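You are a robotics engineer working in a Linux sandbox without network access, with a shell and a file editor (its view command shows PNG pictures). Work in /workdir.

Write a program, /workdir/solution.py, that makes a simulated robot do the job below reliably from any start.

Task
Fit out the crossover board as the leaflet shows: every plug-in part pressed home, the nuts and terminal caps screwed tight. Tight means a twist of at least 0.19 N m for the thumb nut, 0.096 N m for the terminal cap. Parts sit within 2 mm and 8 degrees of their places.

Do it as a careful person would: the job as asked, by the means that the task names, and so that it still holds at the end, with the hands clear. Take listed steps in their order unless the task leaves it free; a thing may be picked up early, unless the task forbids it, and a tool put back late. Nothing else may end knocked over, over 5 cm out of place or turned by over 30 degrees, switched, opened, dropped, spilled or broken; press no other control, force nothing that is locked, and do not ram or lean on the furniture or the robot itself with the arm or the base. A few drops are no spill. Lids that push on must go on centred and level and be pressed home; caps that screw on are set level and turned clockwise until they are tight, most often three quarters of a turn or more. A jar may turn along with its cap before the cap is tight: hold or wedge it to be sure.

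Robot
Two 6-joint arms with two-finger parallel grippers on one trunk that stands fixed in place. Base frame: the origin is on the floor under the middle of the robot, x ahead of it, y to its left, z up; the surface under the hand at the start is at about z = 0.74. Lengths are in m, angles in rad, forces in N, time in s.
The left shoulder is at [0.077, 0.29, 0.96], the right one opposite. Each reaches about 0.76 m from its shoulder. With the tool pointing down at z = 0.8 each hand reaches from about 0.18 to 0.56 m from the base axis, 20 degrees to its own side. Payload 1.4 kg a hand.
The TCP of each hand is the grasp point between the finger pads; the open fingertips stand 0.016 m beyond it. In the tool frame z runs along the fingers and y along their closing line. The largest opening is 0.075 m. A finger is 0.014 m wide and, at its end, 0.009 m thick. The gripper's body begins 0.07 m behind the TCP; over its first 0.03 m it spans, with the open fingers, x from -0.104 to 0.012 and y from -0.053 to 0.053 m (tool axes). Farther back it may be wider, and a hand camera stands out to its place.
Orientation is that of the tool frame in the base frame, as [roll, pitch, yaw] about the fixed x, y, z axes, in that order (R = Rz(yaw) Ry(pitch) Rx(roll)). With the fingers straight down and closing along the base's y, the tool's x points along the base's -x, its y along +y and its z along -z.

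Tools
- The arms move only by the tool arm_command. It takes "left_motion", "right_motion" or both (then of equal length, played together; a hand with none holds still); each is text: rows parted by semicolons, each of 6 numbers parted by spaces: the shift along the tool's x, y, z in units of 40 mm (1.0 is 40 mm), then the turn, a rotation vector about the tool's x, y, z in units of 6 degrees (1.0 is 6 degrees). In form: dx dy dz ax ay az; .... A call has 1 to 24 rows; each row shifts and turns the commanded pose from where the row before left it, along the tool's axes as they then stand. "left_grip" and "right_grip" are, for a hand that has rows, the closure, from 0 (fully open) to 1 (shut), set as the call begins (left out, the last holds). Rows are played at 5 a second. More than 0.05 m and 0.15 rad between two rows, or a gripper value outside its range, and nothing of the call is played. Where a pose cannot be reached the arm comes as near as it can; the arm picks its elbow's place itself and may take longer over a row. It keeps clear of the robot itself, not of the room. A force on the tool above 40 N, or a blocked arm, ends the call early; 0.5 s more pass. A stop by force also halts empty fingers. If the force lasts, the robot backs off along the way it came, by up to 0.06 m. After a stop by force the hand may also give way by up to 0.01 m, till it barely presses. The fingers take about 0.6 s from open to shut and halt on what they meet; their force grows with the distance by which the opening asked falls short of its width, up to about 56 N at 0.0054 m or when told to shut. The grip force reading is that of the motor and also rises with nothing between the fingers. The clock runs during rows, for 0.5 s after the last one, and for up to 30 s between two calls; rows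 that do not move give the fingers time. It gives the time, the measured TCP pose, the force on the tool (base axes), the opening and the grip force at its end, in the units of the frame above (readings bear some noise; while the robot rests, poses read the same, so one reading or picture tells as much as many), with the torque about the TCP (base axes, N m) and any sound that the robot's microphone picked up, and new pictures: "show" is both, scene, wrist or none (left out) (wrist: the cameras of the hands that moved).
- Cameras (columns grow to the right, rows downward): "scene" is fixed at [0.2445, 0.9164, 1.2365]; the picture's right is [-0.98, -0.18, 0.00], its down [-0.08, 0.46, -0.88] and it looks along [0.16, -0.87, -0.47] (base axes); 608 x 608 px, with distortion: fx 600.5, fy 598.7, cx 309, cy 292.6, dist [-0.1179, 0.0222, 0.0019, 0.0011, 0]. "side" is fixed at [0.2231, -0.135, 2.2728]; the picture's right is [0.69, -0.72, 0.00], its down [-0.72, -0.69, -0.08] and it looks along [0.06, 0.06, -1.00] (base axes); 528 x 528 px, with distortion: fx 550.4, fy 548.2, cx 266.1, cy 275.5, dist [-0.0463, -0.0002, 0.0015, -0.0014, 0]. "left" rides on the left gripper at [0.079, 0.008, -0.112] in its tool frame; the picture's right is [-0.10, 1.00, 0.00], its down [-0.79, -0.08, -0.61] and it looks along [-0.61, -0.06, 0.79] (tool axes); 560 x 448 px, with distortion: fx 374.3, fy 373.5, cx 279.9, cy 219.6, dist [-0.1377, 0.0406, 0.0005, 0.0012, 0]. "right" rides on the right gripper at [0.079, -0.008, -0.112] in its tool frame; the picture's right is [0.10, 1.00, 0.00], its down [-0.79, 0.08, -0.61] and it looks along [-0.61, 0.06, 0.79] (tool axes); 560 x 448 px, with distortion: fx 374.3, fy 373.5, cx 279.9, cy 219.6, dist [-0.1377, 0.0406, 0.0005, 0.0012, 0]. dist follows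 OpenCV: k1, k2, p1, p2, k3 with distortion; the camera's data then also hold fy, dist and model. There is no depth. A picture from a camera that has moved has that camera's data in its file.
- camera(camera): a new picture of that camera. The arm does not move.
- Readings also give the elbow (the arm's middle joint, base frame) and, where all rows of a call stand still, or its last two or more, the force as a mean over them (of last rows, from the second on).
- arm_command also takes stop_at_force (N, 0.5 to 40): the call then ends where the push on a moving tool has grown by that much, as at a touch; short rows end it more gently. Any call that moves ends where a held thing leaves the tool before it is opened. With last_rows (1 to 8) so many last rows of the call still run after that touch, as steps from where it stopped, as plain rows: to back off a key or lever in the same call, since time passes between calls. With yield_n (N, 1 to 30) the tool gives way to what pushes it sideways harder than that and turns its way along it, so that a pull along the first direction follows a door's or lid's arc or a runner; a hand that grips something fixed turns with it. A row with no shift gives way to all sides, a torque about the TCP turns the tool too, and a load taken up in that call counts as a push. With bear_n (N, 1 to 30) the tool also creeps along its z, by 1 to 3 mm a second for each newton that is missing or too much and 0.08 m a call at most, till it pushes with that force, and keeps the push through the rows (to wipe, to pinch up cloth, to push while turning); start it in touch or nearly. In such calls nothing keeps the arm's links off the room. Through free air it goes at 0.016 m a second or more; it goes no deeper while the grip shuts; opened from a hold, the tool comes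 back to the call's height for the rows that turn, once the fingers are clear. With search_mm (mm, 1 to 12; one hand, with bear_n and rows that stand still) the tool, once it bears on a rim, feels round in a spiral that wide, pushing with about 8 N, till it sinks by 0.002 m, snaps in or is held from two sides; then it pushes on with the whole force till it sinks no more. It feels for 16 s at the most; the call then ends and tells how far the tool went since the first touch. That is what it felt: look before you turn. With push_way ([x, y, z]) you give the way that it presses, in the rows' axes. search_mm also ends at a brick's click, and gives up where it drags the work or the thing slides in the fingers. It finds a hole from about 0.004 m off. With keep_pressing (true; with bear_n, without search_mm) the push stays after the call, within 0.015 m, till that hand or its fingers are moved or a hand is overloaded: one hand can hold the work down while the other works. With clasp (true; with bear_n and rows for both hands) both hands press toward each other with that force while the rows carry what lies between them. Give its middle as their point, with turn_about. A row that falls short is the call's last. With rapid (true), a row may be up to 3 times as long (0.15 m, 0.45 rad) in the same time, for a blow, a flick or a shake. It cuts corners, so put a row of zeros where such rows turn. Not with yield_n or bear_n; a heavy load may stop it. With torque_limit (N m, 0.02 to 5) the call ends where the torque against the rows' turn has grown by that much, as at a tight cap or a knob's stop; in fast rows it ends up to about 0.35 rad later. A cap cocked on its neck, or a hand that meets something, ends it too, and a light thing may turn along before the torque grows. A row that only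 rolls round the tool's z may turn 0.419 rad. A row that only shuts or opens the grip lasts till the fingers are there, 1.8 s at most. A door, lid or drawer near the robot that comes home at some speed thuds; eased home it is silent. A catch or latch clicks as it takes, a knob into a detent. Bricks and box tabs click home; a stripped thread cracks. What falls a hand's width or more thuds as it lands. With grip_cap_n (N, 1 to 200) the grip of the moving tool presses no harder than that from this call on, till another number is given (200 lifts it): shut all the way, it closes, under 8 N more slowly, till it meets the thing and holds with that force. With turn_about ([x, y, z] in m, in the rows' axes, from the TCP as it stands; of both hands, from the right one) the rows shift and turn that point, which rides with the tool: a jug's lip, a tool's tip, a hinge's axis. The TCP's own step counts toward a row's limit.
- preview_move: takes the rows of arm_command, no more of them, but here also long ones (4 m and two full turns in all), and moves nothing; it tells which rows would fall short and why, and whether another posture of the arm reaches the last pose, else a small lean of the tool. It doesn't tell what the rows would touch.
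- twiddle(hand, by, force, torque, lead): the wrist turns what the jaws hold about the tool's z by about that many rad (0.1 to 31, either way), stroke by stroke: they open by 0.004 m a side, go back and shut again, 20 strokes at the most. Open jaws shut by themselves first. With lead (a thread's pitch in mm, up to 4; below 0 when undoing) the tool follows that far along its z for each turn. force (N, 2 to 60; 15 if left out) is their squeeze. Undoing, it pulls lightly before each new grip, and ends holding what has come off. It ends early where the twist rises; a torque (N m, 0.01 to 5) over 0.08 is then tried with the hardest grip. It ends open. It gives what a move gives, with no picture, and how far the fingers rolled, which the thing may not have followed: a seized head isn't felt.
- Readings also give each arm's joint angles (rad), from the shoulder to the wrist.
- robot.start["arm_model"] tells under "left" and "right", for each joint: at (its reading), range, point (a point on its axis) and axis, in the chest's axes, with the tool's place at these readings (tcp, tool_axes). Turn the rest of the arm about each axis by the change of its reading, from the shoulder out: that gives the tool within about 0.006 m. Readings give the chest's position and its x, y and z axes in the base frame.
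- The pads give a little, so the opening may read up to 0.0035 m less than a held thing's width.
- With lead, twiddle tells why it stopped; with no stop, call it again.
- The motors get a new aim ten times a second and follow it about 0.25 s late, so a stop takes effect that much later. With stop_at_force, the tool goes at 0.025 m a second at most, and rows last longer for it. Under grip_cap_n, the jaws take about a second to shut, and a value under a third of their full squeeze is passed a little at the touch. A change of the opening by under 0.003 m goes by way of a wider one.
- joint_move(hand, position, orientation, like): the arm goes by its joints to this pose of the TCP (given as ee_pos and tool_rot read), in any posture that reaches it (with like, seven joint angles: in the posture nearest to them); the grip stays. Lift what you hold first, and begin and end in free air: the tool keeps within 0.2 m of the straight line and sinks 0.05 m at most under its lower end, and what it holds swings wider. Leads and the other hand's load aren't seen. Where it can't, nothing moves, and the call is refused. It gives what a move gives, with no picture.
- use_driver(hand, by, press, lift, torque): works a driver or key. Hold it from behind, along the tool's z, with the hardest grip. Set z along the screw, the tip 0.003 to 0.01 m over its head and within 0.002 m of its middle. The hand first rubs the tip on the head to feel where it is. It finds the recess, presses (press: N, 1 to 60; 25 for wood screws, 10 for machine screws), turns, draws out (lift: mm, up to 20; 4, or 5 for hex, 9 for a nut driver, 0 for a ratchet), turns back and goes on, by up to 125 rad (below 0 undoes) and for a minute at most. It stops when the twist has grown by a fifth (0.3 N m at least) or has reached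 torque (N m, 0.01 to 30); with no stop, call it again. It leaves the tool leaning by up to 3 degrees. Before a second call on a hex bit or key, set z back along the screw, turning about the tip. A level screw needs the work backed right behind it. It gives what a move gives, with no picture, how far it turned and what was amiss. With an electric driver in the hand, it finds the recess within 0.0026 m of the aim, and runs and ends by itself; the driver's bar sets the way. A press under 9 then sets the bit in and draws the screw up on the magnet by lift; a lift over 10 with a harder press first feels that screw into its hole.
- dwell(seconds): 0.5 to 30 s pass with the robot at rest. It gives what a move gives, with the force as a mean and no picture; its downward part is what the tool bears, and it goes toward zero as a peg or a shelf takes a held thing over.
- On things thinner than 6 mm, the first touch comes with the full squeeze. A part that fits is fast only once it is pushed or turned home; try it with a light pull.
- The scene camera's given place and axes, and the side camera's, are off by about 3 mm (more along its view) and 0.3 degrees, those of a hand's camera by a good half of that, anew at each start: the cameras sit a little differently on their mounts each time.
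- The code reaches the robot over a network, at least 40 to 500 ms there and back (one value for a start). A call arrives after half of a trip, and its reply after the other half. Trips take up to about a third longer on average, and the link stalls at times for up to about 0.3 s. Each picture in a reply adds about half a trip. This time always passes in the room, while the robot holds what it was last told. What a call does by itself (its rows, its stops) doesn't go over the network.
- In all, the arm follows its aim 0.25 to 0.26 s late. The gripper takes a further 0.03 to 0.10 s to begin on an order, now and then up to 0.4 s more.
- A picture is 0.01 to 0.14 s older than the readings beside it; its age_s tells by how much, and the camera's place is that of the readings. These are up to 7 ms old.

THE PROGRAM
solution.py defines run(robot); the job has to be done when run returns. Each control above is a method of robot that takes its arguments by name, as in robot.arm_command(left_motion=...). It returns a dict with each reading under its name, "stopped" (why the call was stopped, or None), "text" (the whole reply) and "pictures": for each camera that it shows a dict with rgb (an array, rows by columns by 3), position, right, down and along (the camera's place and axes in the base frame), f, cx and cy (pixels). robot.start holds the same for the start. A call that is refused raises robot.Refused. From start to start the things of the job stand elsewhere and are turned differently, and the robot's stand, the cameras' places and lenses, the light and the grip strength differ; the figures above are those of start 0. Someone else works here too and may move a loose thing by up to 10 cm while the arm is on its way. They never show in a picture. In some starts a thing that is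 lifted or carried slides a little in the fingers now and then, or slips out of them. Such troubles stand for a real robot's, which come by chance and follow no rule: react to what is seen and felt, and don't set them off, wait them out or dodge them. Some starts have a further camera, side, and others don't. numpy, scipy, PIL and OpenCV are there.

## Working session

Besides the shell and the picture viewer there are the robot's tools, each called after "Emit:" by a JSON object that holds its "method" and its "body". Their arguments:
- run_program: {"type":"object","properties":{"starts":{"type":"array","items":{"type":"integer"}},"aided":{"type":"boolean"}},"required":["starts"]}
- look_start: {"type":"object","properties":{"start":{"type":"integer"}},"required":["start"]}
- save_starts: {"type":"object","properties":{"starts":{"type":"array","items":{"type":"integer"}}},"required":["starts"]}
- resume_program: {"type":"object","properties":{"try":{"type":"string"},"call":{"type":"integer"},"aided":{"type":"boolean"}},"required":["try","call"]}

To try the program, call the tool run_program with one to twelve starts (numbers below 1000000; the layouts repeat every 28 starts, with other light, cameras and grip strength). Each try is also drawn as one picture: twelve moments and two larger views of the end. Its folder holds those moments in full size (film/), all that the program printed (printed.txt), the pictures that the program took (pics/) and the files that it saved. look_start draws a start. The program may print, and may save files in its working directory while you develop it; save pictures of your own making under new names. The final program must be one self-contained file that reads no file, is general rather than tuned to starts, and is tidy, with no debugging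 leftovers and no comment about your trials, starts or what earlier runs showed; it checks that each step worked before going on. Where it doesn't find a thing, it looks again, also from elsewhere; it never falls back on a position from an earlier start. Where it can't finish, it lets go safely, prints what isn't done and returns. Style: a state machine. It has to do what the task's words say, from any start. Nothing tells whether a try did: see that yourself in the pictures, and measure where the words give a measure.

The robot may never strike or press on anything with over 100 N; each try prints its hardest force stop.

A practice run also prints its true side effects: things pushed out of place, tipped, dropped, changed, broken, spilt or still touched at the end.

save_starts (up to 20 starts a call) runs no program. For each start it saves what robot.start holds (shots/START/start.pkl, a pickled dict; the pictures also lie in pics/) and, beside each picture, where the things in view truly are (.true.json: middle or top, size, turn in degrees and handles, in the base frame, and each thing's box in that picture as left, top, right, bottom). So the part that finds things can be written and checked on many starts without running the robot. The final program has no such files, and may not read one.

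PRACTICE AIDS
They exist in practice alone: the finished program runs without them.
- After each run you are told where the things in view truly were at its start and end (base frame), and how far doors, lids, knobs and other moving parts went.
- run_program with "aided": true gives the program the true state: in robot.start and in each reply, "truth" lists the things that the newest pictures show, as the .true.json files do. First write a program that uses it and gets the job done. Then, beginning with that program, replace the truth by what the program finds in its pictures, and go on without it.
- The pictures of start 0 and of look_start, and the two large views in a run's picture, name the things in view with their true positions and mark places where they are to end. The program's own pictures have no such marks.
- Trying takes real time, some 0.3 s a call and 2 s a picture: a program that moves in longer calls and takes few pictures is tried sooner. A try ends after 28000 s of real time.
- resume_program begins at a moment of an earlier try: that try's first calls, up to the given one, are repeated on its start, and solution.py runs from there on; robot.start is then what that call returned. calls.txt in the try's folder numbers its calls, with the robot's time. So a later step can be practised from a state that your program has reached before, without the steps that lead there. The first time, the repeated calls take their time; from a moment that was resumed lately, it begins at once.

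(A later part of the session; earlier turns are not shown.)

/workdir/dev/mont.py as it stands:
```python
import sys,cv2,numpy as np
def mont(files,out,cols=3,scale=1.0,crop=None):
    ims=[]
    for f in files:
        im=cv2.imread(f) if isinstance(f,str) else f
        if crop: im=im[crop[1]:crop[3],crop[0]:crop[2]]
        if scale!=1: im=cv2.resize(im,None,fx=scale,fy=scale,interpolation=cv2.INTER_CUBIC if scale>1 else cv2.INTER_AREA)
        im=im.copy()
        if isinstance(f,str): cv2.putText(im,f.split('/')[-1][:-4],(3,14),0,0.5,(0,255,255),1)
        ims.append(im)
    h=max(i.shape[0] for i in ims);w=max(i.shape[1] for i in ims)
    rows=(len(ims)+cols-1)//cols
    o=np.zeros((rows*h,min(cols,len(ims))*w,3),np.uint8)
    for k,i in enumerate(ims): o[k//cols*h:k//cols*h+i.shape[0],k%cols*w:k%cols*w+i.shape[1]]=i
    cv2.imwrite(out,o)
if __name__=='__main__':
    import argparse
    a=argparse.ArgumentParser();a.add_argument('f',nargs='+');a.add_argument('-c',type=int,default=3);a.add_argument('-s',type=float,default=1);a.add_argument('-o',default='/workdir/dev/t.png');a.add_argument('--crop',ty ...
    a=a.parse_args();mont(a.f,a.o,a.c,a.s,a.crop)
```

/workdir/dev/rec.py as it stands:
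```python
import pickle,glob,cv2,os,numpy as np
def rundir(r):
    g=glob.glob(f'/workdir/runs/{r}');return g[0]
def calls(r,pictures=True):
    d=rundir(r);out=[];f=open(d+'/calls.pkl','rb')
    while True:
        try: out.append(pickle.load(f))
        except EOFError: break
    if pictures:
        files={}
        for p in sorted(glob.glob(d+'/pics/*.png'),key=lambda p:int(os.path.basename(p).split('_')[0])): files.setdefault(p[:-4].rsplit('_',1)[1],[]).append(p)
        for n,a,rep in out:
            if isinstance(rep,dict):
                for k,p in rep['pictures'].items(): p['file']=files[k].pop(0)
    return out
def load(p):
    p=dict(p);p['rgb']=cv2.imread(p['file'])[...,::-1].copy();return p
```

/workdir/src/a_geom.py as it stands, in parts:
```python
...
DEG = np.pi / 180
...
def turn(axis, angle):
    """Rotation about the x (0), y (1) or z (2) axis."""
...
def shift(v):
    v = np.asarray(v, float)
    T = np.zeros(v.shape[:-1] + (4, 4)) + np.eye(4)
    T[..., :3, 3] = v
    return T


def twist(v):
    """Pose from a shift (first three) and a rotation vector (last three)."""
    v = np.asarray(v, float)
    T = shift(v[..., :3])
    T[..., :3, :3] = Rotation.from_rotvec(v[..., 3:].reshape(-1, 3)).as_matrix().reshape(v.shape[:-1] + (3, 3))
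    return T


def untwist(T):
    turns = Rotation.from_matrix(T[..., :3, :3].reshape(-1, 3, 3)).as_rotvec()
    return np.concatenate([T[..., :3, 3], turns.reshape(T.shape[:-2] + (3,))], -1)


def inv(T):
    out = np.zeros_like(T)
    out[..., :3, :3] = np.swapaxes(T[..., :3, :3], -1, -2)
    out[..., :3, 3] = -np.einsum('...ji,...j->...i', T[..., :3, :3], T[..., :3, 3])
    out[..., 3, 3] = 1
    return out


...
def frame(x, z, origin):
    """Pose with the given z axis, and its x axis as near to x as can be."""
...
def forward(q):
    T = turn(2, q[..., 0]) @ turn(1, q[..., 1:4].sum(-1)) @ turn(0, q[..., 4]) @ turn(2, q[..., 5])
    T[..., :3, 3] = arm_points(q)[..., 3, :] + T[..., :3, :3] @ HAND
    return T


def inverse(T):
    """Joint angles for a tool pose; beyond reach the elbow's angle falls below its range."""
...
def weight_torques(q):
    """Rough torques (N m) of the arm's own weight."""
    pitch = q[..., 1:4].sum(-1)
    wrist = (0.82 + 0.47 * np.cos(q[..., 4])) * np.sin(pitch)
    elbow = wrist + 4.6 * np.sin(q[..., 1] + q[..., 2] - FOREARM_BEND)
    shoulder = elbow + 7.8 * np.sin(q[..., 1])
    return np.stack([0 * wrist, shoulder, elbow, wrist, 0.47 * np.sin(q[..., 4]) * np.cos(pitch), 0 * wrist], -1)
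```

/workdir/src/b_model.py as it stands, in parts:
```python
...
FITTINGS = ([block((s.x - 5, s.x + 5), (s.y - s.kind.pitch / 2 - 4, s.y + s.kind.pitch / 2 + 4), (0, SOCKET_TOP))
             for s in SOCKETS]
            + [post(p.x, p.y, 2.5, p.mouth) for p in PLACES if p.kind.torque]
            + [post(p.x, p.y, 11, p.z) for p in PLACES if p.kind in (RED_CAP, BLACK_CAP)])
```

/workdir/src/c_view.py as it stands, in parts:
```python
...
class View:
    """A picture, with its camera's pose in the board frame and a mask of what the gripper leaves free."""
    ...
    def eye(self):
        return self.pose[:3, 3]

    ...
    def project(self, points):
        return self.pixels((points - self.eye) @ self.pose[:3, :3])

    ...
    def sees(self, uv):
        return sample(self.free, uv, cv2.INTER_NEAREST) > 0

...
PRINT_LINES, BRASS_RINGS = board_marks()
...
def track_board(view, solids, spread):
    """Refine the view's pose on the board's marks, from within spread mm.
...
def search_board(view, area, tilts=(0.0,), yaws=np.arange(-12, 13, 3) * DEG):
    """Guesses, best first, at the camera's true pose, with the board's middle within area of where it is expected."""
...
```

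```bash
cd /workdir && cut -c1-330 runs/006_start0/log.txt; python dev/mont.py $(ls runs/006_start0/pics/*_left.png | sed -n 2,21p) -c 5 -s 0.7
```

```text
every row is in reach
0.003 [3.] [3.] [-0.46 -3.33  2.46  2.89 -0.28 -3.87] [ 7.48 -2.93  2.38  1.73  5.24  6.89]
0.003 [6.] [6.] [ 1.07  1.25  8.12  6.69 -0.63 -2.33] [5.21 1.   7.35 1.55 5.06 6.66]
0.003 [9.] [9.] [6.44 4.43 9.91 9.27 7.89 3.04] [6.12 2.02 9.41 3.22 3.55 5.6 ]
0.003 [12.] [12.] [ 7.51  9.84 13.39 13.42  7.55  4.13] [8.97 6.12 9.44 8.43 7.64 8.56]
0.003 [15.] [15.] [10.33  8.79 15.64 12.17  8.52  4.96] [11.8   8.   13.68 11.42 10.29 11.55]
0.003 [18.] [18.] [16.34 11.05 18.53 11.78 14.53 10.97] [13.91 11.73 16.27 15.01 13.57 11.9 ]
0.003 [21.] [21.] [18.04 14.94 22.29 18.22 13.2  10.7 ] [16.55 16.7  15.22 20.77 15.37 13.82]
0.003 [24.] [24.] [21.93 19.49 23.1  21.64 21.97 20.59] [20.24 20.65 22.23 20.57 19.16 14.9 ]
0.003 [27.] [27.] [25.98 19.91 26.54 22.71 26.87 24.64] [22.27 20.01 28.84 21.56 21.3  18.22]
0.003 [30.] [30.] [27.77 25.35 27.48 25.32 27.18 24.45] [24.98 23.34 31.42 24.12 26.22 28.33]
wait [27.62 26.11 27.89 26.14 27.26 24.31] [24.69 21.88 32.82 22.52 25.12 27.95]
-0.003 [27.] [27.] [25.67 26.   27.96 24.23 25.27 23.36] [23.02 24.49 30.4  25.07 24.72 26.4 ]
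-0.003 [24.] [24.] [23.7  24.77 27.82 21.62 23.28 21.39] [22.82 24.15 29.57 24.34 25.67 28.12]
-0.003 [21.] [21.] [22.12 25.78 22.84 22.61 23.14 21.8 ] [20.1  23.33 26.53 17.77 21.75 18.95]
-0.003 [18.] [18.] [21.77 24.46 20.07 17.69 22.85 21.42] [19.55 20.13 21.66 13.91 19.76 15.95]
-0.003 [15.] [15.] [17.18 21.87 18.43 17.06 16.93 16.84] [17.87 19.05 19.16 11.4  18.01 15.07]
-0.003 [12.] [12.] [16.89 20.86 14.08 15.35 17.76 14.53] [13.73 15.41 15.64  7.74 14.38  9.62]
-0.003 [9.] [9.] [11.22 16.49  6.29 11.71 12.14 12.84] [12.05  8.16 12.47  7.94 13.28  9.74]
-0.003 [6.] [6.] [10.63 12.89  5.8   8.88  9.9  10.24] [ 8.25  9.02 10.64  7.56 10.02  5.9 ]
-0.003 [3.] [3.] [ 3.91 13.39 -0.19  9.58  4.78  5.51] [6.51 6.32 8.02 3.24 8.07 6.02]
-0.003 [0.] [0.] [2.5  8.96 2.9  1.93 4.33 4.1 ] [ 6.51  5.63  4.18 -0.38  7.45  3.95]
-0.003 [-3.] [-3.] [ 0.79  5.37 -2.71  2.14  3.85  4.38] [ 2.24  4.34 -0.82 -1.2   3.62  1.65]
-0.003 [-6.] [-6.] [ -2.48  -0.86  -2.54 -10.6   -0.49  -6.89] [ 0.9   2.76 -3.71 -6.38  1.63  0.32]
-0.003 [-9.] [-9.] [ -4.93  -5.88  -4.63 -12.34  -3.08  -7.32] [-2.31 -1.57 -4.7  -8.94 -2.83 -0.84]
-0.003 [-12.] [-12.] [-10.27  -4.68  -8.2  -11.46 -10.32 -12.66] [ -7.83  -4.23  -7.35 -12.08  -6.57  -5.25]
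wait [-10.77  -5.15  -8.35 -11.85 -10.35 -11.16] [ -7.69  -3.67  -8.53 -11.45  -6.57  -5.11]
0.006 [-6.] [-6.] [-7.49 -4.55 -9.58 -7.44 -7.06 -9.88] [ -3.88  -3.47  -7.53 -11.05  -5.33  -2.33]
0.006 [0.] [0.] [-3.97 -5.5   2.33 -7.58 -4.29 -6.38] [ 1.01 -4.66 -1.71 -6.18  0.36  2.45]
0.006 [6.] [6.] [ 3.16 -1.31  6.38  1.88  1.   -1.25] [ 3.16  1.26  3.47  1.43 -0.03  4.58]
0.006 [12.] [12.] [ 7.53  5.25 11.73  6.79  4.86  4.14] [10.83  6.8   7.82  9.04  9.81 10.42]
0.006 [18.] [18.] [17.47 11.38 20.32 14.64 15.71 12.1 ] [15.39 12.86 16.35 11.93 10.96 13.32]
0.006 [24.] [24.] [22.05 16.09 28.91 15.15 22.06 16.7 ] [22.9  19.33 21.98 18.91 20.07 21.45]
0.006 [30.] [30.] [26.38 24.85 29.64 28.69 25.47 23.08] [25.96 24.73 26.35 25.81 20.49 23.15]
0.006 [36.] [36.] [34.76 27.95 34.44 30.77 34.93 32.45] [33.32 32.67 33.28 30.2  32.66 32.61]
wait [34.92 28.84 34.68 31.58 36.06 31.62] [33.31 32.61 33.41 30.63 32.03 30.62]
-0.012 [24.] [24.] [26.7  28.25 25.17 27.8  24.37 23.39] [28.76 29.04 31.   25.67 28.76 25.47]
-0.012 [12.] [12.] [16.6  19.18 14.74 15.32 17.83 12.24] [17.51 19.07 14.93 15.06 18.8  15.7 ]
-0.012 [0.] [0.] [ 2.79  5.49  5.73 -1.33  2.17 -0.62] [ 3.17  5.48  4.21 -1.44  3.94  2.6 ]
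-0.012 [-12.] [-12.] [ -9.27 -10.25   2.03 -17.35  -7.32  -9.66] [ -7.39  -7.61  -4.33 -15.31  -6.79  -7.75]
-0.012 [-24.] [-24.] [-19.62 -18.97 -15.6  -25.43 -15.27 -19.89] [-21.38 -20.33 -17.02 -26.61 -19.67 -18.63]
wait [-19.31 -18.04 -18.4  -23.57 -15.26 -19.58] [-21.38 -20.51 -17.24 -26.22 -19.67 -18.63]
0.0015 [-22.5] [-22.5] [-19.75 -17.99 -20.08 -21.77 -17.28 -20.02] [-21.69 -19.95 -17.85 -29.76 -19.89 -18.79]
0.0015 [-21.] [-21.] [-19.1  -19.09 -16.83 -25.93 -17.39 -19.37] [-18.45 -20.21 -18.02 -26.96 -18.01 -17.68]
0.0015 [-19.5] [-19.5] [-16.09 -20.59 -13.63 -25.8  -15.18 -18.36] [-18.45 -20.03 -17.8  -27.35 -18.01 -17.68]
0.0015 [-18.] [-18.] [-18.93 -19.77 -10.92 -21.96 -19.68 -19.24] [-17.85 -19.26 -17.89 -23.04 -17.99 -17.26]
0.0015 [-16.5] [-16.5] [-16.73 -20.02 -11.73 -21.06 -17.68 -19.04] [-18.28 -19.32 -17.73 -21.13 -19.02 -17.75]
0.0015 [-15.] [-15.] [-15.92 -19.32 -12.68 -18.9  -16.49 -18.23] [-15.62 -19.51 -11.21 -21.84 -19.9  -19.27]
0.0015 [-13.5] [-13.5] [-14.25 -20.74  -6.49 -22.75 -15.38 -17.57] [-15.45 -15.02 -11.96 -17.62 -13.82 -17.4 ]
0.0015 [-12.] [-12.] [-13.4  -19.16  -8.27 -18.63 -14.09 -17.73] [-13.76 -16.87 -11.51 -17.06 -14.29 -14.67]
0.0015 [-10.5] [-10.5] [-12.76 -18.91  -6.42 -15.78 -13.65 -16.11] [-15.06 -14.88 -10.37 -18.18 -15.32 -15.02]
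0.0015 [-9.] [-9.] [ -9.94 -18.27  -1.07 -19.08  -9.41 -15.29] [-12.11  -6.2  -10.97 -10.88 -12.51 -12.43]
0.0015 [-7.5] [-7.5] [ -9.01 -15.95  -3.79 -12.86  -6.88 -12.38] [ -8.91  -7.28  -7.72 -14.85 -10.06 -11.21]
0.0015 [-6.] [-6.] [ -8.69 -11.91  -4.82  -8.74  -8.41 -13.07] [ -6.74  -5.15 -10.82  -9.66  -5.59  -7.13]
0.0015 [-4.5] [-4.5] [ -7.41 -10.98  -4.4  -10.17  -7.38 -11.8 ] [ -4.19  -5.08  -9.3  -10.89  -7.78  -6.58]
0.0015 [-3.] [-3.] [-6.03 -2.12 -9.81  2.26 -5.25 -9.44] [-5.03 -0.46 -4.45 -6.92 -4.13 -3.58]
0.0015 [-1.5] [-1.5] [-4.14 -1.62 -7.44 -0.61 -5.25 -9.55] [-1.61  0.83 -5.78 -4.09 -4.58 -4.17]
0.0015 [0.] [0.] [-3.54 -1.97 -2.74 -0.04 -3.92 -8.95] [ 0.56  0.   -2.81 -3.35 -0.01 -2.02]
0.0015 [1.5] [1.5] [-1.32 -1.66  2.93 -3.15 -1.72 -8.72] [ 0.83 -0.79 -1.31 -4.06 -0.01 -1.75]
0.0015 [3.] [3.] [ 0.   -2.25  2.72 -2.51  0.47 -5.4 ] [ 3.45  0.05  6.28 -5.63  2.46  0.86]
0.0015 [4.5] [4.5] [ 2.8  -1.25  5.06  2.88  5.96  4.4 ] [ 3.38  1.58  5.38 -4.28  1.42  0.79]
0.0015 [6.] [6.] [4.42 4.19 4.69 4.92 4.31 6.02] [ 2.08  2.43  5.99 -3.07  4.56  1.5 ]
0.0015 [7.5] [7.5] [ 4.49  1.86  9.96 -0.02  4.2   6.09] [4.62 6.99 6.02 3.25 4.76 2.11]
0.0015 [9.] [9.] [ 7.04  2.36 11.1   2.25  6.37  8.64] [11.64 10.14  5.67  2.27 10.8   9.16]
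wait [ 7.17  3.15 11.14  2.42  6.41  8.76] [10.85 10.76  4.86  3.61  9.18  8.38]
0 374
[  5.71  -8.79   6.37 -10.26  -8.51  -2.  ] [ 4.16 -0.45 -6.97 -0.25  8.13 -1.65]
1 8
[ -3.35  -0.58   3.97 -13.    -7.75  -9.02] [-7.22  4.59 -7.66  0.82 -8.94  3.37]
2 200
[ 2.71 -3.09  3.67 -5.75 -1.37  2.37] [ 2.37 -0.02 -7.35 -0.06  5.33 -2.21]
3 181
[ 0.16  0.62 -2.55 15.11 -9.35 23.22] [-7.27 12.45 -8.63  4.86 -0.1   4.32]
4 158
[ 0.98  5.4  -3.46  3.79 -5.73 -7.  ] [-6.43  4.58 -5.95 -7.56  1.37  3.33]
5 312
[ 6.49  2.47  1.85  3.02 -3.01  7.11] [ 1.8   3.55 -7.54  2.51  8.02 -8.14]
6 384
[-1.42 -1.43 -5.03  6.26 -5.89  6.51] [ -5.43   1.08  -7.23  11.45   4.52 -10.36]
7 475
[ -0.75  -0.27 -12.47  18.92  -4.51  15.26] [ -0.33   5.03 -11.53  16.79   5.06 -10.83]
8 402
[ 1.44 -1.51 -3.26 13.04 -6.32 13.79] [-3.03 -1.99 -5.18  6.43  7.71 -5.71]
9 241
[ 4.15 -8.79  4.39 -2.65 -2.6   2.31] [-1.25 -1.65 -4.82 -2.75  5.24  2.41]
```

View /workdir/dev/t.png

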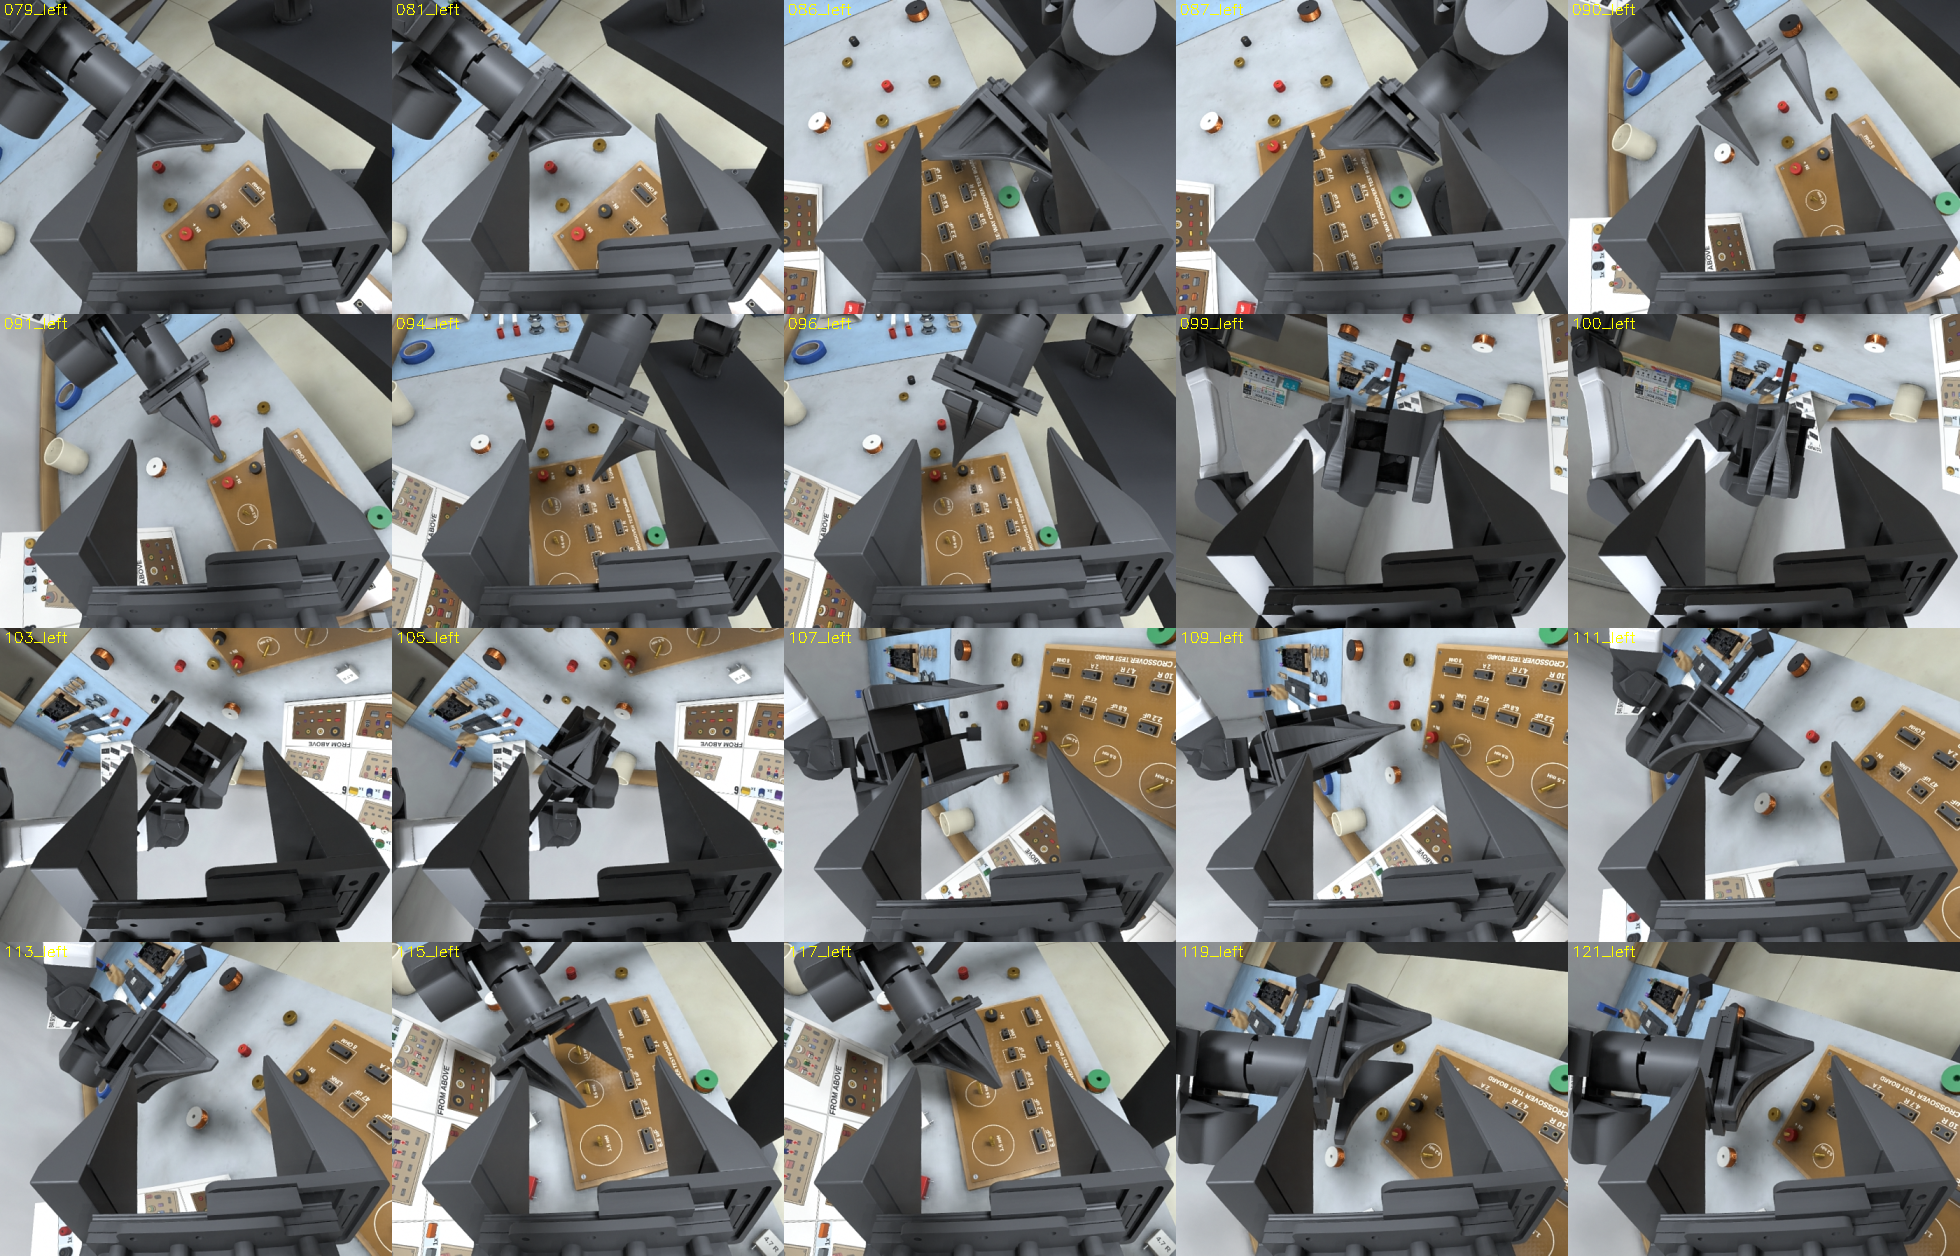

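```bash
cd /workdir/dev && cat > t1.py <<'E'
import sys;sys.path.insert(0,'../src')
from a_geom import *
from rec import *
np.set_printoptions(precision=1,suppress=True,linewidth=200)
C=calls('006_start0',False)
ARM_BASE = {'left': shift([60, 300, 960]), 'right': shift([60, -300, 960])}
def read_pose(r, h):
    T = shift(1000 * np.array(r[h + '_ee_pos'])); T[:3, :3] = Rotation.from_euler('xyz', r[h + '_tool_rot']).as_matrix(); return T
def joints(r,h):
    q=np.array(r[h+'_joint angles'])[[0,1,3,4,5,6]];s=1 if h=='right' else -1
    return np.array([s*q[0],q[1],q[2],q[3],s*(q[4]-np.pi/2),s*q[5]])
q0=None
for n,a,r in C[2:67]:
    h='left';q=joints(r,h)
    if q0 is None:q0=q;T0=read_pose(r,h)
    e=untwist(inv(ARM_BASE[h]@forward(q))@read_pose(r,h))
    print(r['clock'],(q-q0)*1e3,(read_pose(r,h)-T0)[:3,3],e[:3],e[3:]*1e3)
E
python t1.py | sed -n '1,28p;42,65p'
```

```text
2.1 [0. 0. 0. 0. 0. 0.] [0. 0. 0.] [ 0.  -0.  -0.1] [0.8 0.7 0.6]
3.0 [ 2.  0.  2. -3.  2.  2.] [ 0.6  0.  -0.5] [-0.3 -0.4 -0.1] [-0.1 -0.4  0.6]
3.8 [3. 4. 7. 0. 2. 4.] [-1.8  2.  -3.2] [ 0.1 -0.1  0.2] [-0.5  1.6 -0.4]
4.6 [9. 9. 7. 3. 9. 9.] [-2.7  3.5 -4.6] [ 0.4 -0.6 -0.1] [1.  1.3 0.6]
5.4 [ 9. 12. 12.  7.  9.  9.] [-4.8  5.1 -7.1] [ 0.1 -0.   0.5] [0.6 2.3 0.6]
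6.2 [12. 12. 14.  7. 11. 11.] [-4.6  6.1 -7.2] [-0.2 -0.   0.2] [-0.3  0.2 -0.4]
7.0 [17. 14. 17.  5. 16. 16.] [-4.8  8.  -8.6] [0.2 0.3 0.2] [ 0.7  2.  -0.4]
7.8 [19. 18. 21. 12. 16. 16.] [ -7.2  10.1 -10.4] [-0.   0.4  0.1] [-0.6  1.  -0.4]
8.6 [24. 23. 21. 16. 23. 26.] [ -8.4  11.2 -12. ] [ 0.  -0.4  0.2] [1.1 0.9 0.6]
9.4 [28. 25. 24. 17. 28. 30.] [ -9.2  12.6 -12.7] [ 0.  -0.3 -0.3] [ 1.1 -0.2  0.7]
10.5 [30. 30. 24. 21. 28. 30.] [-10.3  13.8 -14.7] [ 0.  -0.5  0.1] [ 1.3 -0.2  0.7]
12.9 [30. 30. 26. 21. 28. 30.] [-10.7  13.9 -15. ] [-0.2 -0.5  0. ] [ 1.4 -0.2  0.7]
13.7 [28. 30. 24. 19. 28. 30.] [-10.5  13.3 -15.1] [ 0.4 -0.2  0.4] [-0.6  1.8 -0.4]
14.5 [26. 30. 24. 17. 25. 28.] [-10.   12.5 -14.8] [ 0.1 -0.4 -0.1] [ 0.4 -0.2 -0.3]
15.3 [24. 28. 23. 16. 27. 28.] [ -9.2  11.5 -14.2] [-0.3  0.1  0.2] [-1.7  0.8 -0.3]
16.1 [23. 28. 19. 12. 25. 26.] [ -7.3  10.5 -13.5] [-0.3  0.2 -0.1] [ 0.1 -0.2  0.7]
16.9 [19. 26. 14. 12. 20. 23.] [ -6.9   9.2 -12.3] [0.5 0.1 0.4] [-1.   1.9 -0.4]
17.7 [19. 25. 12. 10. 20. 21.] [ -5.4   8.1 -11.2] [-0.1 -0.2 -0.1] [-0.1 -0.1 -0.4]
18.5 [14. 19.  3.  7. 14. 18.] [-2.7  5.3 -8.3] [ 0.3 -0.5  0.8] [0.2 2.1 1.6]
19.3 [12. 16.  5.  2. 13. 16.] [-1.6  4.8 -7. ] [-0.   0.2  0. ] [-0.9  1.1 -0.4]
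20.1 [ 5. 18. -2.  3.  6. 11.] [-1.1  2.3 -6. ] [ 0.1  0.1 -0.3] [ 1.   0.4 -0.4]
20.9 [ 3. 14. -2. -2.  6. 11.] [-0.1  1.2 -5.3] [0.3 0.3 0.2] [ 0.5  0.4 -2.4]
21.7 [ 2. 11. -5. -3.  6.  9.] [ 1.4 -0.2 -2.8] [-0.2  0.2 -0.6] [ 0.1 -1.6  0.6]
22.5 [ -2.   4.  -4. -16.   0.  -2.] [ 4.2 -2.8 -1. ] [-0.4  0.2 -0.5] [ 1.8 -1.3 -0.4]
23.3 [ -4.  -1.  -7. -17.  -1.  -2.] [ 5.3 -4.   1.3] [-0.3  0.3 -0.3] [ 0.2 -1.2 -0.4]
24.1 [ -9.  -1. -11. -16.  -8.  -7.] [ 5.4 -5.4  1.6] [-0.   0.2  0.3] [-0.1  0.2 -0.4]
26.5 [ -9.  -1. -11. -17.  -8.  -7.] [ 5.5 -5.6  1.8] [0.  0.  0.1] [-0.2  0.2  1.6]
27.3 [ -5.  -1.  -9. -14.  -5.  -3.] [ 5.2 -4.5  2. ] [-0.5 -0.5 -0.4] [ 0.2 -1.  -0.4]
41.8 [-17. -15. -19. -30. -14. -14.] [ 10.3 -11.5   8.6] [-0.1 -0.5  0. ] [0.9 0.7 0.7]
42.6 [-17. -15. -19. -28. -14. -14.] [ 10.4 -11.4   9. ] [-0.7 -0.4 -0.3] [-0.9 -1.3  0.7]
43.4 [-17. -17. -16. -33. -14. -14.] [ 10.7 -11.2   8.6] [-0.3 -0.   0.1] [-1.2  0.6  0.7]
44.2 [-14. -15. -16. -31. -14. -12.] [ 10.4 -10.    8.5] [-0.2 -0.4 -0.6] [ 1.2 -1.4 -0.3]
45.0 [-17. -15. -12. -28. -17. -14.] [ 8.6 -9.6  7.7] [-0.3 -0.  -0.5] [-0.4 -1.1  0.7]
45.8 [-16. -15. -14. -26. -17. -12.] [ 8.9 -9.1  8. ] [-0.3  0.  -0.3] [ 1.6 -1.1 -2.3]
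46.7 [-14. -15. -14. -24. -14. -12.] [ 8.7 -8.8  8. ] [-0.4 -0.1 -0.3] [-0.2 -1.3 -0.3]
47.5 [-12. -15.  -9. -26. -14. -12.] [ 8.3 -8.   7.1] [-0.6 -0.4 -0.5] [ 1.1 -3.3  0.6]
48.3 [-12. -15.  -9. -26. -12. -12.] [ 7.8 -7.6  7. ] [-0.   0.1 -0.4] [ 0.1  0.5 -0.3]
49.1 [-12. -14.  -9. -21. -12. -12.] [ 6.8 -6.8  6.6] [-0.1  0.3 -0.2] [ 0.6 -0.5  0.6]
49.9 [ -9. -14.  -4. -23.  -8. -10.] [ 6.3 -6.   5.1] [-0.2  0.1  0.1] [ 0.8 -0.8 -0.4]
50.7 [ -9. -12.  -7. -17.  -7.  -9.] [ 5.5 -5.5  5. ] [-0.1  0.4  0.3] [2.3 0.2 0.6]
51.5 [ -7.  -8.  -5. -16.  -7.  -7.] [ 4.7 -4.7  3.8] [-0.2 -0.2 -0.4] [ 0.8  0.2 -0.4]
52.3 [ -5.  -8.  -5. -17.  -5.  -5.] [ 5.  -4.4  3.3] [-0.  -0.3  0. ] [-0.2  1.  -0.4]
53.3 [ -4.   2. -11.  -5.  -3.  -5.] [ 3.1 -3.1  1.5] [ 0.1 -0.1 -0.3] [-0.1  0.9  1.6]
54.1 [-4.  2. -9. -7. -3. -3.] [ 3.4 -2.4  0.7] [ 0.   0.6 -0. ] [-0.1  0.9 -2.4]
54.9 [-2.  2. -5. -7. -1. -3.] [ 2.1 -1.7 -0.1] [ 0.3  0.2 -0. ] [-0.8  1.8 -0.4]
55.7 [ 0.  2.  0. -9.  0. -2.] [ 1.5 -0.8 -1.5] [0.3 0.  0.3] [ 0.4  1.7 -1.4]
56.5 [ 2.  2.  0. -9.  2. -2.] [ 1.6 -0.5 -1.2] [ 0.4 -0.1 -0. ] [0.6 1.6 2.6]
57.3 [ 5.  2.  3. -3.  9.  9.] [ 0.   1.  -1.8] [ 0.1 -0.   0.3] [-0.9  1.2  1.6]
58.1 [ 5.  7.  3. -2.  6. 11.] [-0.4  2.3 -3.7] [0.3 0.4 0.3] [ 0.4  2.4 -0.4]
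58.9 [ 5.  7.  7. -3.  6. 11.] [-0.5  2.4 -4.1] [-0.5  0.4 -0.2] [ 0.6 -2.6 -0.4]
59.7 [ 9.  7.  9. -2.  9. 14.] [-1.   3.5 -4.4] [-0.4 -0.1 -0.2] [-0.4 -1.7  0.6]
62.1 [ 9.  7.  9. -2.  9. 14.] [-1.1  3.6 -4.7] [-0.3 -0.   0.1] [-0.4 -0.7  0.6]
```

```bash
cd /workdir && cat > src/d_calib.py <<'E'
from c_view import *


# -------------------------------------------------------------- calibration

SIDES = ('left', 'right')
ARM_BASE = {'left': shift([60, 300, 960]), 'right': shift([60, -300, 960])}
MOUNT = {side: frame([-0.0975 * sign, 0.9952, 0], [-0.6094, -0.0597 * sign, 0.7906], [79, 8 * sign, -112])
         for side, sign in zip(SIDES, (1, -1))}
PIVOT = shift([0, 0, 150])


def read_pose(reply, side):
    pose = shift(1000 * np.asarray(reply[side + '_ee_pos'], float))
    pose[:3, :3] = Rotation.from_euler('xyz', reply[side + '_tool_rot']).as_matrix()
    return pose


class Calibration:
    """What the joints' readings mean in the board frame, fitted to the hand cameras' views of the board.

    The unknowns are the board's place and turn, and for each arm the error of its base, the joints' zeros,
    their sag under the arm's weight, their backlash, and the seat of its camera."""

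    ARM_USUAL = DEG * np.concatenate([np.zeros(12), [0, 0.1, 0.2, 0.7, 0.5, 0], [-0.1] + [-0.04] * 5, np.zeros(6)])
    ARM_SPREAD = np.concatenate([[2.0] * 3, [0.3 * DEG] * 3, DEG * np.array([1.2, 1.2, 1.2, 3, 3, 3]),
                                 DEG * np.array([0.01, 0.1, 0.1, 0.3, 0.3, 0.01]), [0.04 * DEG] * 6,
                                 [2.0] * 3, [0.25 * DEG] * 3])
    USUAL = np.concatenate([[425, 20, 756, 0], ARM_USUAL, ARM_USUAL])
    SPREAD = np.concatenate([[70, 70, 4, 4 * DEG], ARM_SPREAD, ARM_SPREAD])
    MISFIT = np.diag(np.array([0.3] * 3 + [0.08 * DEG] * 3) ** 2)

    def __init__(self):
        self.sightings = {side: [] for side in SIDES}
        self.seats = {}
        self.state = np.zeros(len(self.USUAL))
        self.covariance = np.eye(len(self.USUAL))
        self.arms = self.unpack(self.state)

    def unpack(self, state):
        values = self.USUAL + state * self.SPREAD
        to_board = inv(shift(values[..., :3]) @ turn(2, values[..., 3]))
        arms = {'base': to_board}
        for side, v in zip(SIDES, (values[..., 4:34], values[..., 34:])):
            arms[side] = dict(origin=to_board @ ARM_BASE[side] @ twist(v[..., :6]), zero=v[..., 6:12], sag=v[..., 12:18],
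                              lash=v[..., 18:24], mount=MOUNT[side] @ twist(v[..., 24:]))
        return arms

    def true_joints(self, side, joints, sense=0.0, arms=None):
        arm = (arms or self.arms)[side]
        return joints + arm['zero'] + arm['sag'] * weight_torques(joints) + arm['lash'] * sense

    def tool(self, side, joints, sense=0.0, arms=None):
        return (arms or self.arms)[side]['origin'] @ forward(self.true_joints(side, joints, sense, arms))

    def camera(self, side, joints, sense=0.0, arms=None):
        return self.tool(side, joints, sense, arms) @ (arms or self.arms)[side]['mount']

    def joints(self, side, pose):
        """Readings at which the tool truly has this pose."""
        arm = self.arms[side]
        true = inverse(inv(arm['origin']) @ pose) - arm['zero']
        return true - arm['sag'] * weight_torques(true - arm['sag'] * weight_torques(true))

    def variants(self):
        """The present fit, and one copy of it for a small step in each unknown."""
        steps = np.vstack([np.zeros(len(self.state)), 1e-3 * np.eye(len(self.state))])
        return self.unpack((self.state + steps)[:, None])

    def doubt(self, side, joints):
        """How far (mm) a point ahead of the camera may lie from where it is expected."""
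        poses = self.camera(side, joints, 0.0, self.variants())[:, 0] @ shift([0, 0, 220])
        J = (poses[1:, :3, 3] - poses[0, :3, 3]).T / 1e-3
        return np.sqrt(np.linalg.eigvalsh(J @ self.covariance @ J.T)[-1] + 0.25)

    def add(self, side, joints, sense, pose, information):
        covariance = np.linalg.inv(information + 1e-3 * np.eye(6)) + self.MISFIT
        self.sightings[side].append((joints, sense, inv(pose @ PIVOT), np.linalg.cholesky(np.linalg.inv(covariance)).T))

    def misfits(self, side, arms):
        joints, sense, seen, whiten = (np.array(column) for column in zip(*self.sightings[side]))
        return np.einsum('nij,...nj->...ni', whiten, untwist(seen @ self.camera(side, joints, sense, arms) @ PIVOT))

    def fit(self, rounds=2):
        for _ in range(rounds):
            arms = self.variants()
            matrix, vector = np.eye(len(self.state)), self.state.copy()
            errors = [self.misfits(side, arms) for side in SIDES if self.sightings[side]]
            errors += [untwist(inv(seat) @ arms[side]['mount']) @ whiten.T for side, (seat, whiten) in self.seats.items()]
            for error in errors:
                size = np.mean(error[0] ** 2, -1, keepdims=True)
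                error = error / np.sqrt(1 + size / max(4, 4 * np.median(size)))
                J = (error[1:] - error[0]).reshape(len(self.state), -1) / 1e-3
                matrix += J @ J.T
                vector += J @ error[0].ravel()
            self.covariance = np.linalg.inv(matrix)
            self.state = self.state - self.covariance @ vector
        self.arms = self.unpack(self.state)
E
cd dev && cat > t2.py <<'E'
import sys;sys.path.insert(0,'../src')
from d_calib import *
from rec import *
import time
np.set_printoptions(precision=2,suppress=True,linewidth=200)
C=calls('006_start0');M=pickle.load(open('ba3.pkl','rb'))[1];pickle.dump(M,open('masks.pkl','wb'))
cal=Calibration();views=[];prev={}
for k,(n,a,r) in enumerate(C):
    if 'clock' not in r: continue
    for h in SIDES:
        q=inverse(inv(ARM_BASE[h])@read_pose(r,h))
        s=prev[h][1] if h in prev else np.zeros(6)
        if h in prev: s=np.clip(s+(q-prev[h][0])/0.003,-1,1)
        prev[h]=(q,s)
        if h in r['pictures']: views.append((k,h,load(r['pictures'][h]),q,s,r))
done=set()
for rnd in range(3):
  for i,(k,h,p,q,s,r) in enumerate(views):
    if i in done: continue
    v=View(p,cal.camera(h,q,s));v.free=1-M[h];d=cal.doubt(h,q);t=time.time()
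    if not v.sees(v.project(PRINT_LINES[:,0])).sum()>25: continue
    res=None
    if d>4:
        if k>0 and rnd==0 and v.pose[2,2]>-0.7: continue
        for g in search_board(v,min(3*d,120),np.array([-5,-2.5,0,2.5,5])*DEG)[:3]:
            v.pose=g;res=track_board(v,FITTINGS,8)
            if res: break
    else: res=track_board(v,FITTINGS,2*d)
    if res and res[2]>20:
        e=untwist(inv(cal.camera(h,q,s)@PIVOT)@res[0]@PIVOT);cal.add(h,q,s,res[0],res[1]);cal.fit(3);done.add(i)
        print(k,h,round(d,1),res[2:],e[:3],e[3:]/DEG,round(time.time()-t,2))
for h in SIDES: print(np.sqrt((cal.misfits(h,None)**2).mean(1)))
v=cal.USUAL+cal.state*cal.SPREAD;print(v[:4],v[4:7],v[7:16]/DEG,v[28:31],v[34:37],v[37:46]/DEG,v[58:61])
pickle.dump((cal,views),open('t2.pkl','wb'))
E
python t2.py
```

```text
0 left 72.3 (np.int64(54), 54) [53.49 21.1   7.12] [ 0.11 -0.8   0.26] 0.76
0 right 22.3 (np.int64(60), 60) [-5.72  4.73  1.97] [ 1.46 -1.39  0.08] 0.55
68 right 2.9 (np.int64(65), 65) [5.6  2.78 1.35] [-0.01  0.41  0.37] 0.12
69 right 0.9 (np.int64(57), 65) [-0.02  0.02  0.11] [-0.04  0.02  0.09] 0.07
72 left 4.0 (np.int64(30), 37) [-0.92 -0.57 -0.57] [-0.46 -0.73  0.14] 0.09
72 right 3.6 (np.int64(67), 67) [4.78 5.78 3.61] [-0.6   0.58 -0.8 ] 0.11
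73 left 1.8 (np.int64(33), 37) [ 0.1  -0.77 -0.1 ] [-0.18  0.03  0.11] 0.09
73 right 0.8 (np.int64(63), 67) [0.2  0.19 0.11] [ 0.04  0.06 -0.11] 0.07
75 right 1.2 (np.int64(74), 75) [0.53 0.89 1.02] [-0.28 -0.05  0.11] 0.09
76 right 0.8 (np.int64(56), 75) [ 0.08 -0.04  0.17] [-0.07 -0.08  0.06] 0.08
78 left 2.2 (np.int64(50), 55) [-1.03 -0.66 -1.39] [ 0.28 -0.08 -0.08] 0.13
79 left 1.4 (np.int64(52), 55) [-0.04  0.15  0.03] [-0.02 -0.01 -0.1 ] 0.09
84 right 1.2 (np.int64(31), 31) [-0.07  0.16  0.85] [-0.02 -0.18  0.07] 0.07
87 left 1.8 (np.int64(70), 71) [0.89 0.36 0.24] [-0.04 -0.17 -0.05] 0.11
88 left 0.9 (np.int64(71), 71) [ 0.18 -0.06 -0.14] [ 0.11 -0.08  0.03] 0.08
90 left 1.6 (np.int64(22), 22) [0.04 0.11 0.36] [0.   0.18 0.05] 0.09
91 left 1.1 (np.int64(22), 22) [-0.18  0.07  0.1 ] [0.01 0.08 0.03] 0.08
93 left 1.1 (np.int64(52), 63) [-0.16  0.17  0.25] [0.17 0.03 0.04] 0.08
93 right 2.0 (np.int64(55), 63) [-1.03  0.79 -0.4 ] [ 0.1  -0.07  0.11] 0.11
94 left 0.8 (np.int64(53), 63) [-0.07  0.11  0.13] [0.09 0.14 0.07] 0.1
94 right 0.8 (np.int64(44), 59) [-0.48 -0.01 -0.44] [-0.04 -0.08 -0.03] 0.09
96 left 0.8 (np.int64(24), 24) [0.12 0.42 0.13] [-0.11  0.08  0.07] 0.08
96 right 0.7 (np.int64(71), 71) [-0.16 -0.11 -0.38] [-0.09  0.15 -0.16] 0.11
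97 left 0.7 (np.int64(24), 24) [0.05 0.12 0.08] [-0.01  0.06  0.06] 0.08
97 right 0.6 (np.int64(68), 69) [ 0.08 -0.48 -0.3 ] [-0.02  0.1   0.07] 0.08
[0.47 0.35 0.26 0.4  0.43 0.36 0.32 0.15 0.12 0.22 0.45 0.34 0.29]
[0.85 0.42 0.4  0.58 0.33 0.41 0.35 0.26 0.56 0.69 0.61 0.52]
[385.15 -31.38 760.26  -0.01] [-0.21  0.72 -0.  ] [ 0.13 -0.48 -0.02 -0.25 -1.45  0.15  1.75  1.05  1.03] [-1.04  0.14 -2.12] [ 0.24 -0.68 -1.06] [-0.48 -0.83 -0.03 -0.44 -0.39 -0.58  3.88 -0.69  1.46] [0.71 0.61 3.36]
```

```bash
cd /workdir/dev && cat > t3.py <<'E'
import sys;sys.path.insert(0,'../src')
from d_calib import *
from mont import mont
cal,views=pickle.load(open('t2.pkl','rb')) if 0 else __import__('pickle').load(open('t2.pkl','rb'))
D={(k,h):(p,q,s,r) for k,h,p,q,s,r in views}
def ortho(k,a,b,c,ra,rb,res,step=10):
    p,q,s,r=D[k,'left'];_,qr,sr,_=D[k,'right']
    v=View(p,inv(cal.tool('right',qr,sr))@cal.camera('left',q,s));print(k,v.eye.round(),r['right_grip_width'])
    A,B=np.meshgrid(np.arange(*ra,res),np.arange(*rb,res));X=np.zeros(A.shape+(3,));X[...,a]=A;X[...,b]=B;X[...,3-a-b]=c
    uv=v.project(X).astype('f4');im=cv2.remap(v.rgb[...,::-1],uv[...,0],uv[...,1],cv2.INTER_CUBIC);im=((im/255)**0.6*255).astype('u1')
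    for x in range(ra[0],ra[1],step):
        for y in range(rb[0],rb[1],step): cv2.circle(im,(int((x-ra[0])/res),int((y-rb[0])/res)),2 if x and y else 3,(0,255,255) if x and y else (0,0,255),-1)
        if x%(2*step)==0: cv2.putText(im,str(x),(int((x-ra[0])/res)-8,12),0,0.4,(255,0,0),1)
    for y in range(rb[0],rb[1],2*step): cv2.putText(im,str(y),(0,int((y-rb[0])/res)+4),0,0.4,(255,0,0),1)
    return im
if __name__=='__main__':
    mont([ortho(69,0,2,0,(-120,40),(-100,30),0.2),ortho(97,0,2,0,(-120,40),(-100,30),0.2),ortho(76,1,2,3,(-80,80),(-100,30),0.2),ortho(75,1,2,3,(-80,80),(-100,30),0.2)],'t.png',2)
E
python t3.py
```

```text
69 [ 13. 265. -39.] 0.0
97 [-181.  203.  -39.] 0.0001
76 [266. -19. -39.] 0.0002
75 [266. -17. -39.] 0.0751
```

View /workdir/dev/t.png

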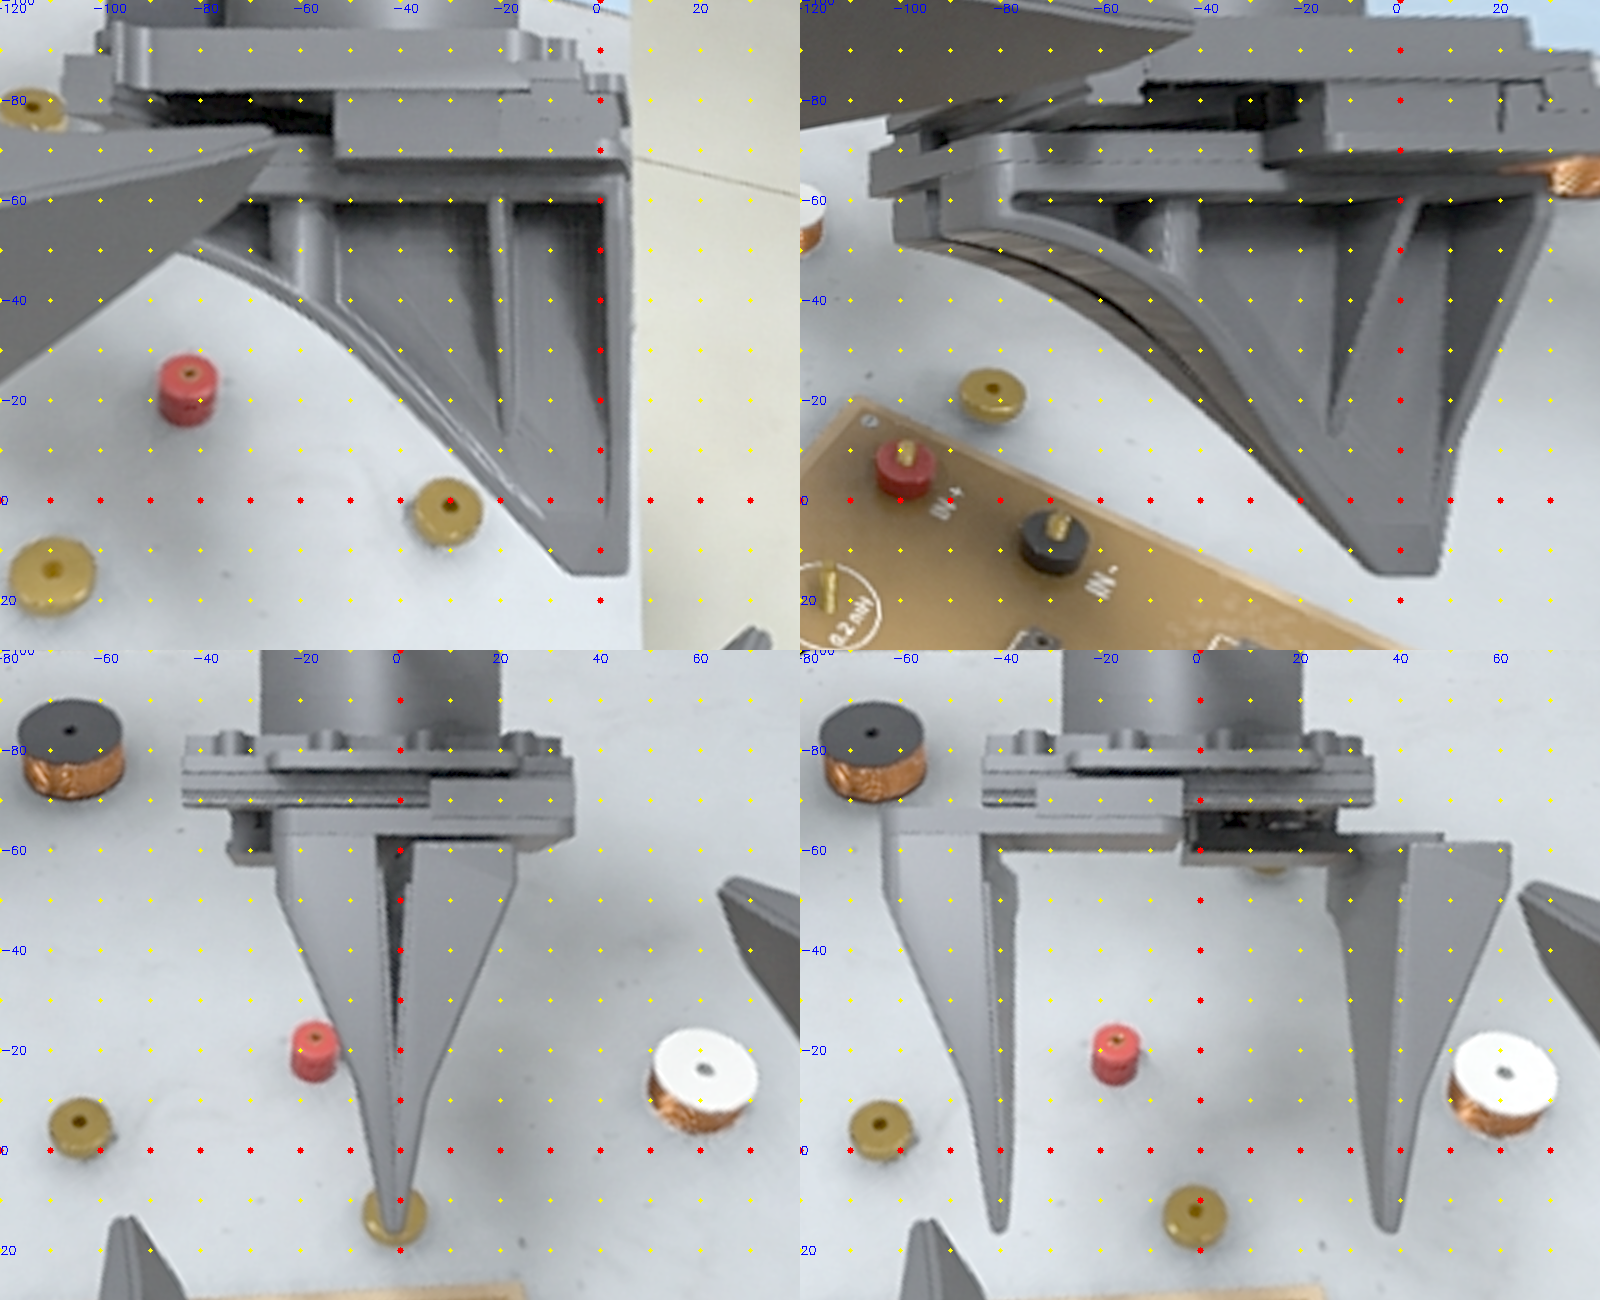

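```bash
cd /workdir/dev && cat > t4.py <<'E'
from t3 import *
mont([ortho(69,0,2,0,(-140,140),(-260,20),0.5,20),ortho(97,0,2,0,(-140,140),(-260,20),0.5,20),ortho(94,0,2,0,(-140,140),(-260,20),0.5,20),ortho(82,0,1,-85,(-140,140),(-140,140),0.5,20),ortho(81,0,1,-65,(-140,140),(-140,140),0.5,20),ortho(79,1,2,-44,(-140,140),(-260,20),0.5,20)],'t.png',3)
E
python t4.py; python mont.py $(ls ../runs/006_start0/pics/*_left.png | tail -6 | sed -n '1p;3p;6p') $(ls ../runs/006_start0/pics/*_right.png | sed -n '2p') -c 2 -s 1.5 -o t2.png
```

```text
69 [ 13. 265. -39.] 0.0
97 [-181.  203.  -39.] 0.0001
94 [211. 172. -41.] 0.0
82 [-15.  17. 232.] 0.0
81 [-16.  18. 232.] 0.0752
79 [-283.    8.  -72.] 0.0
```

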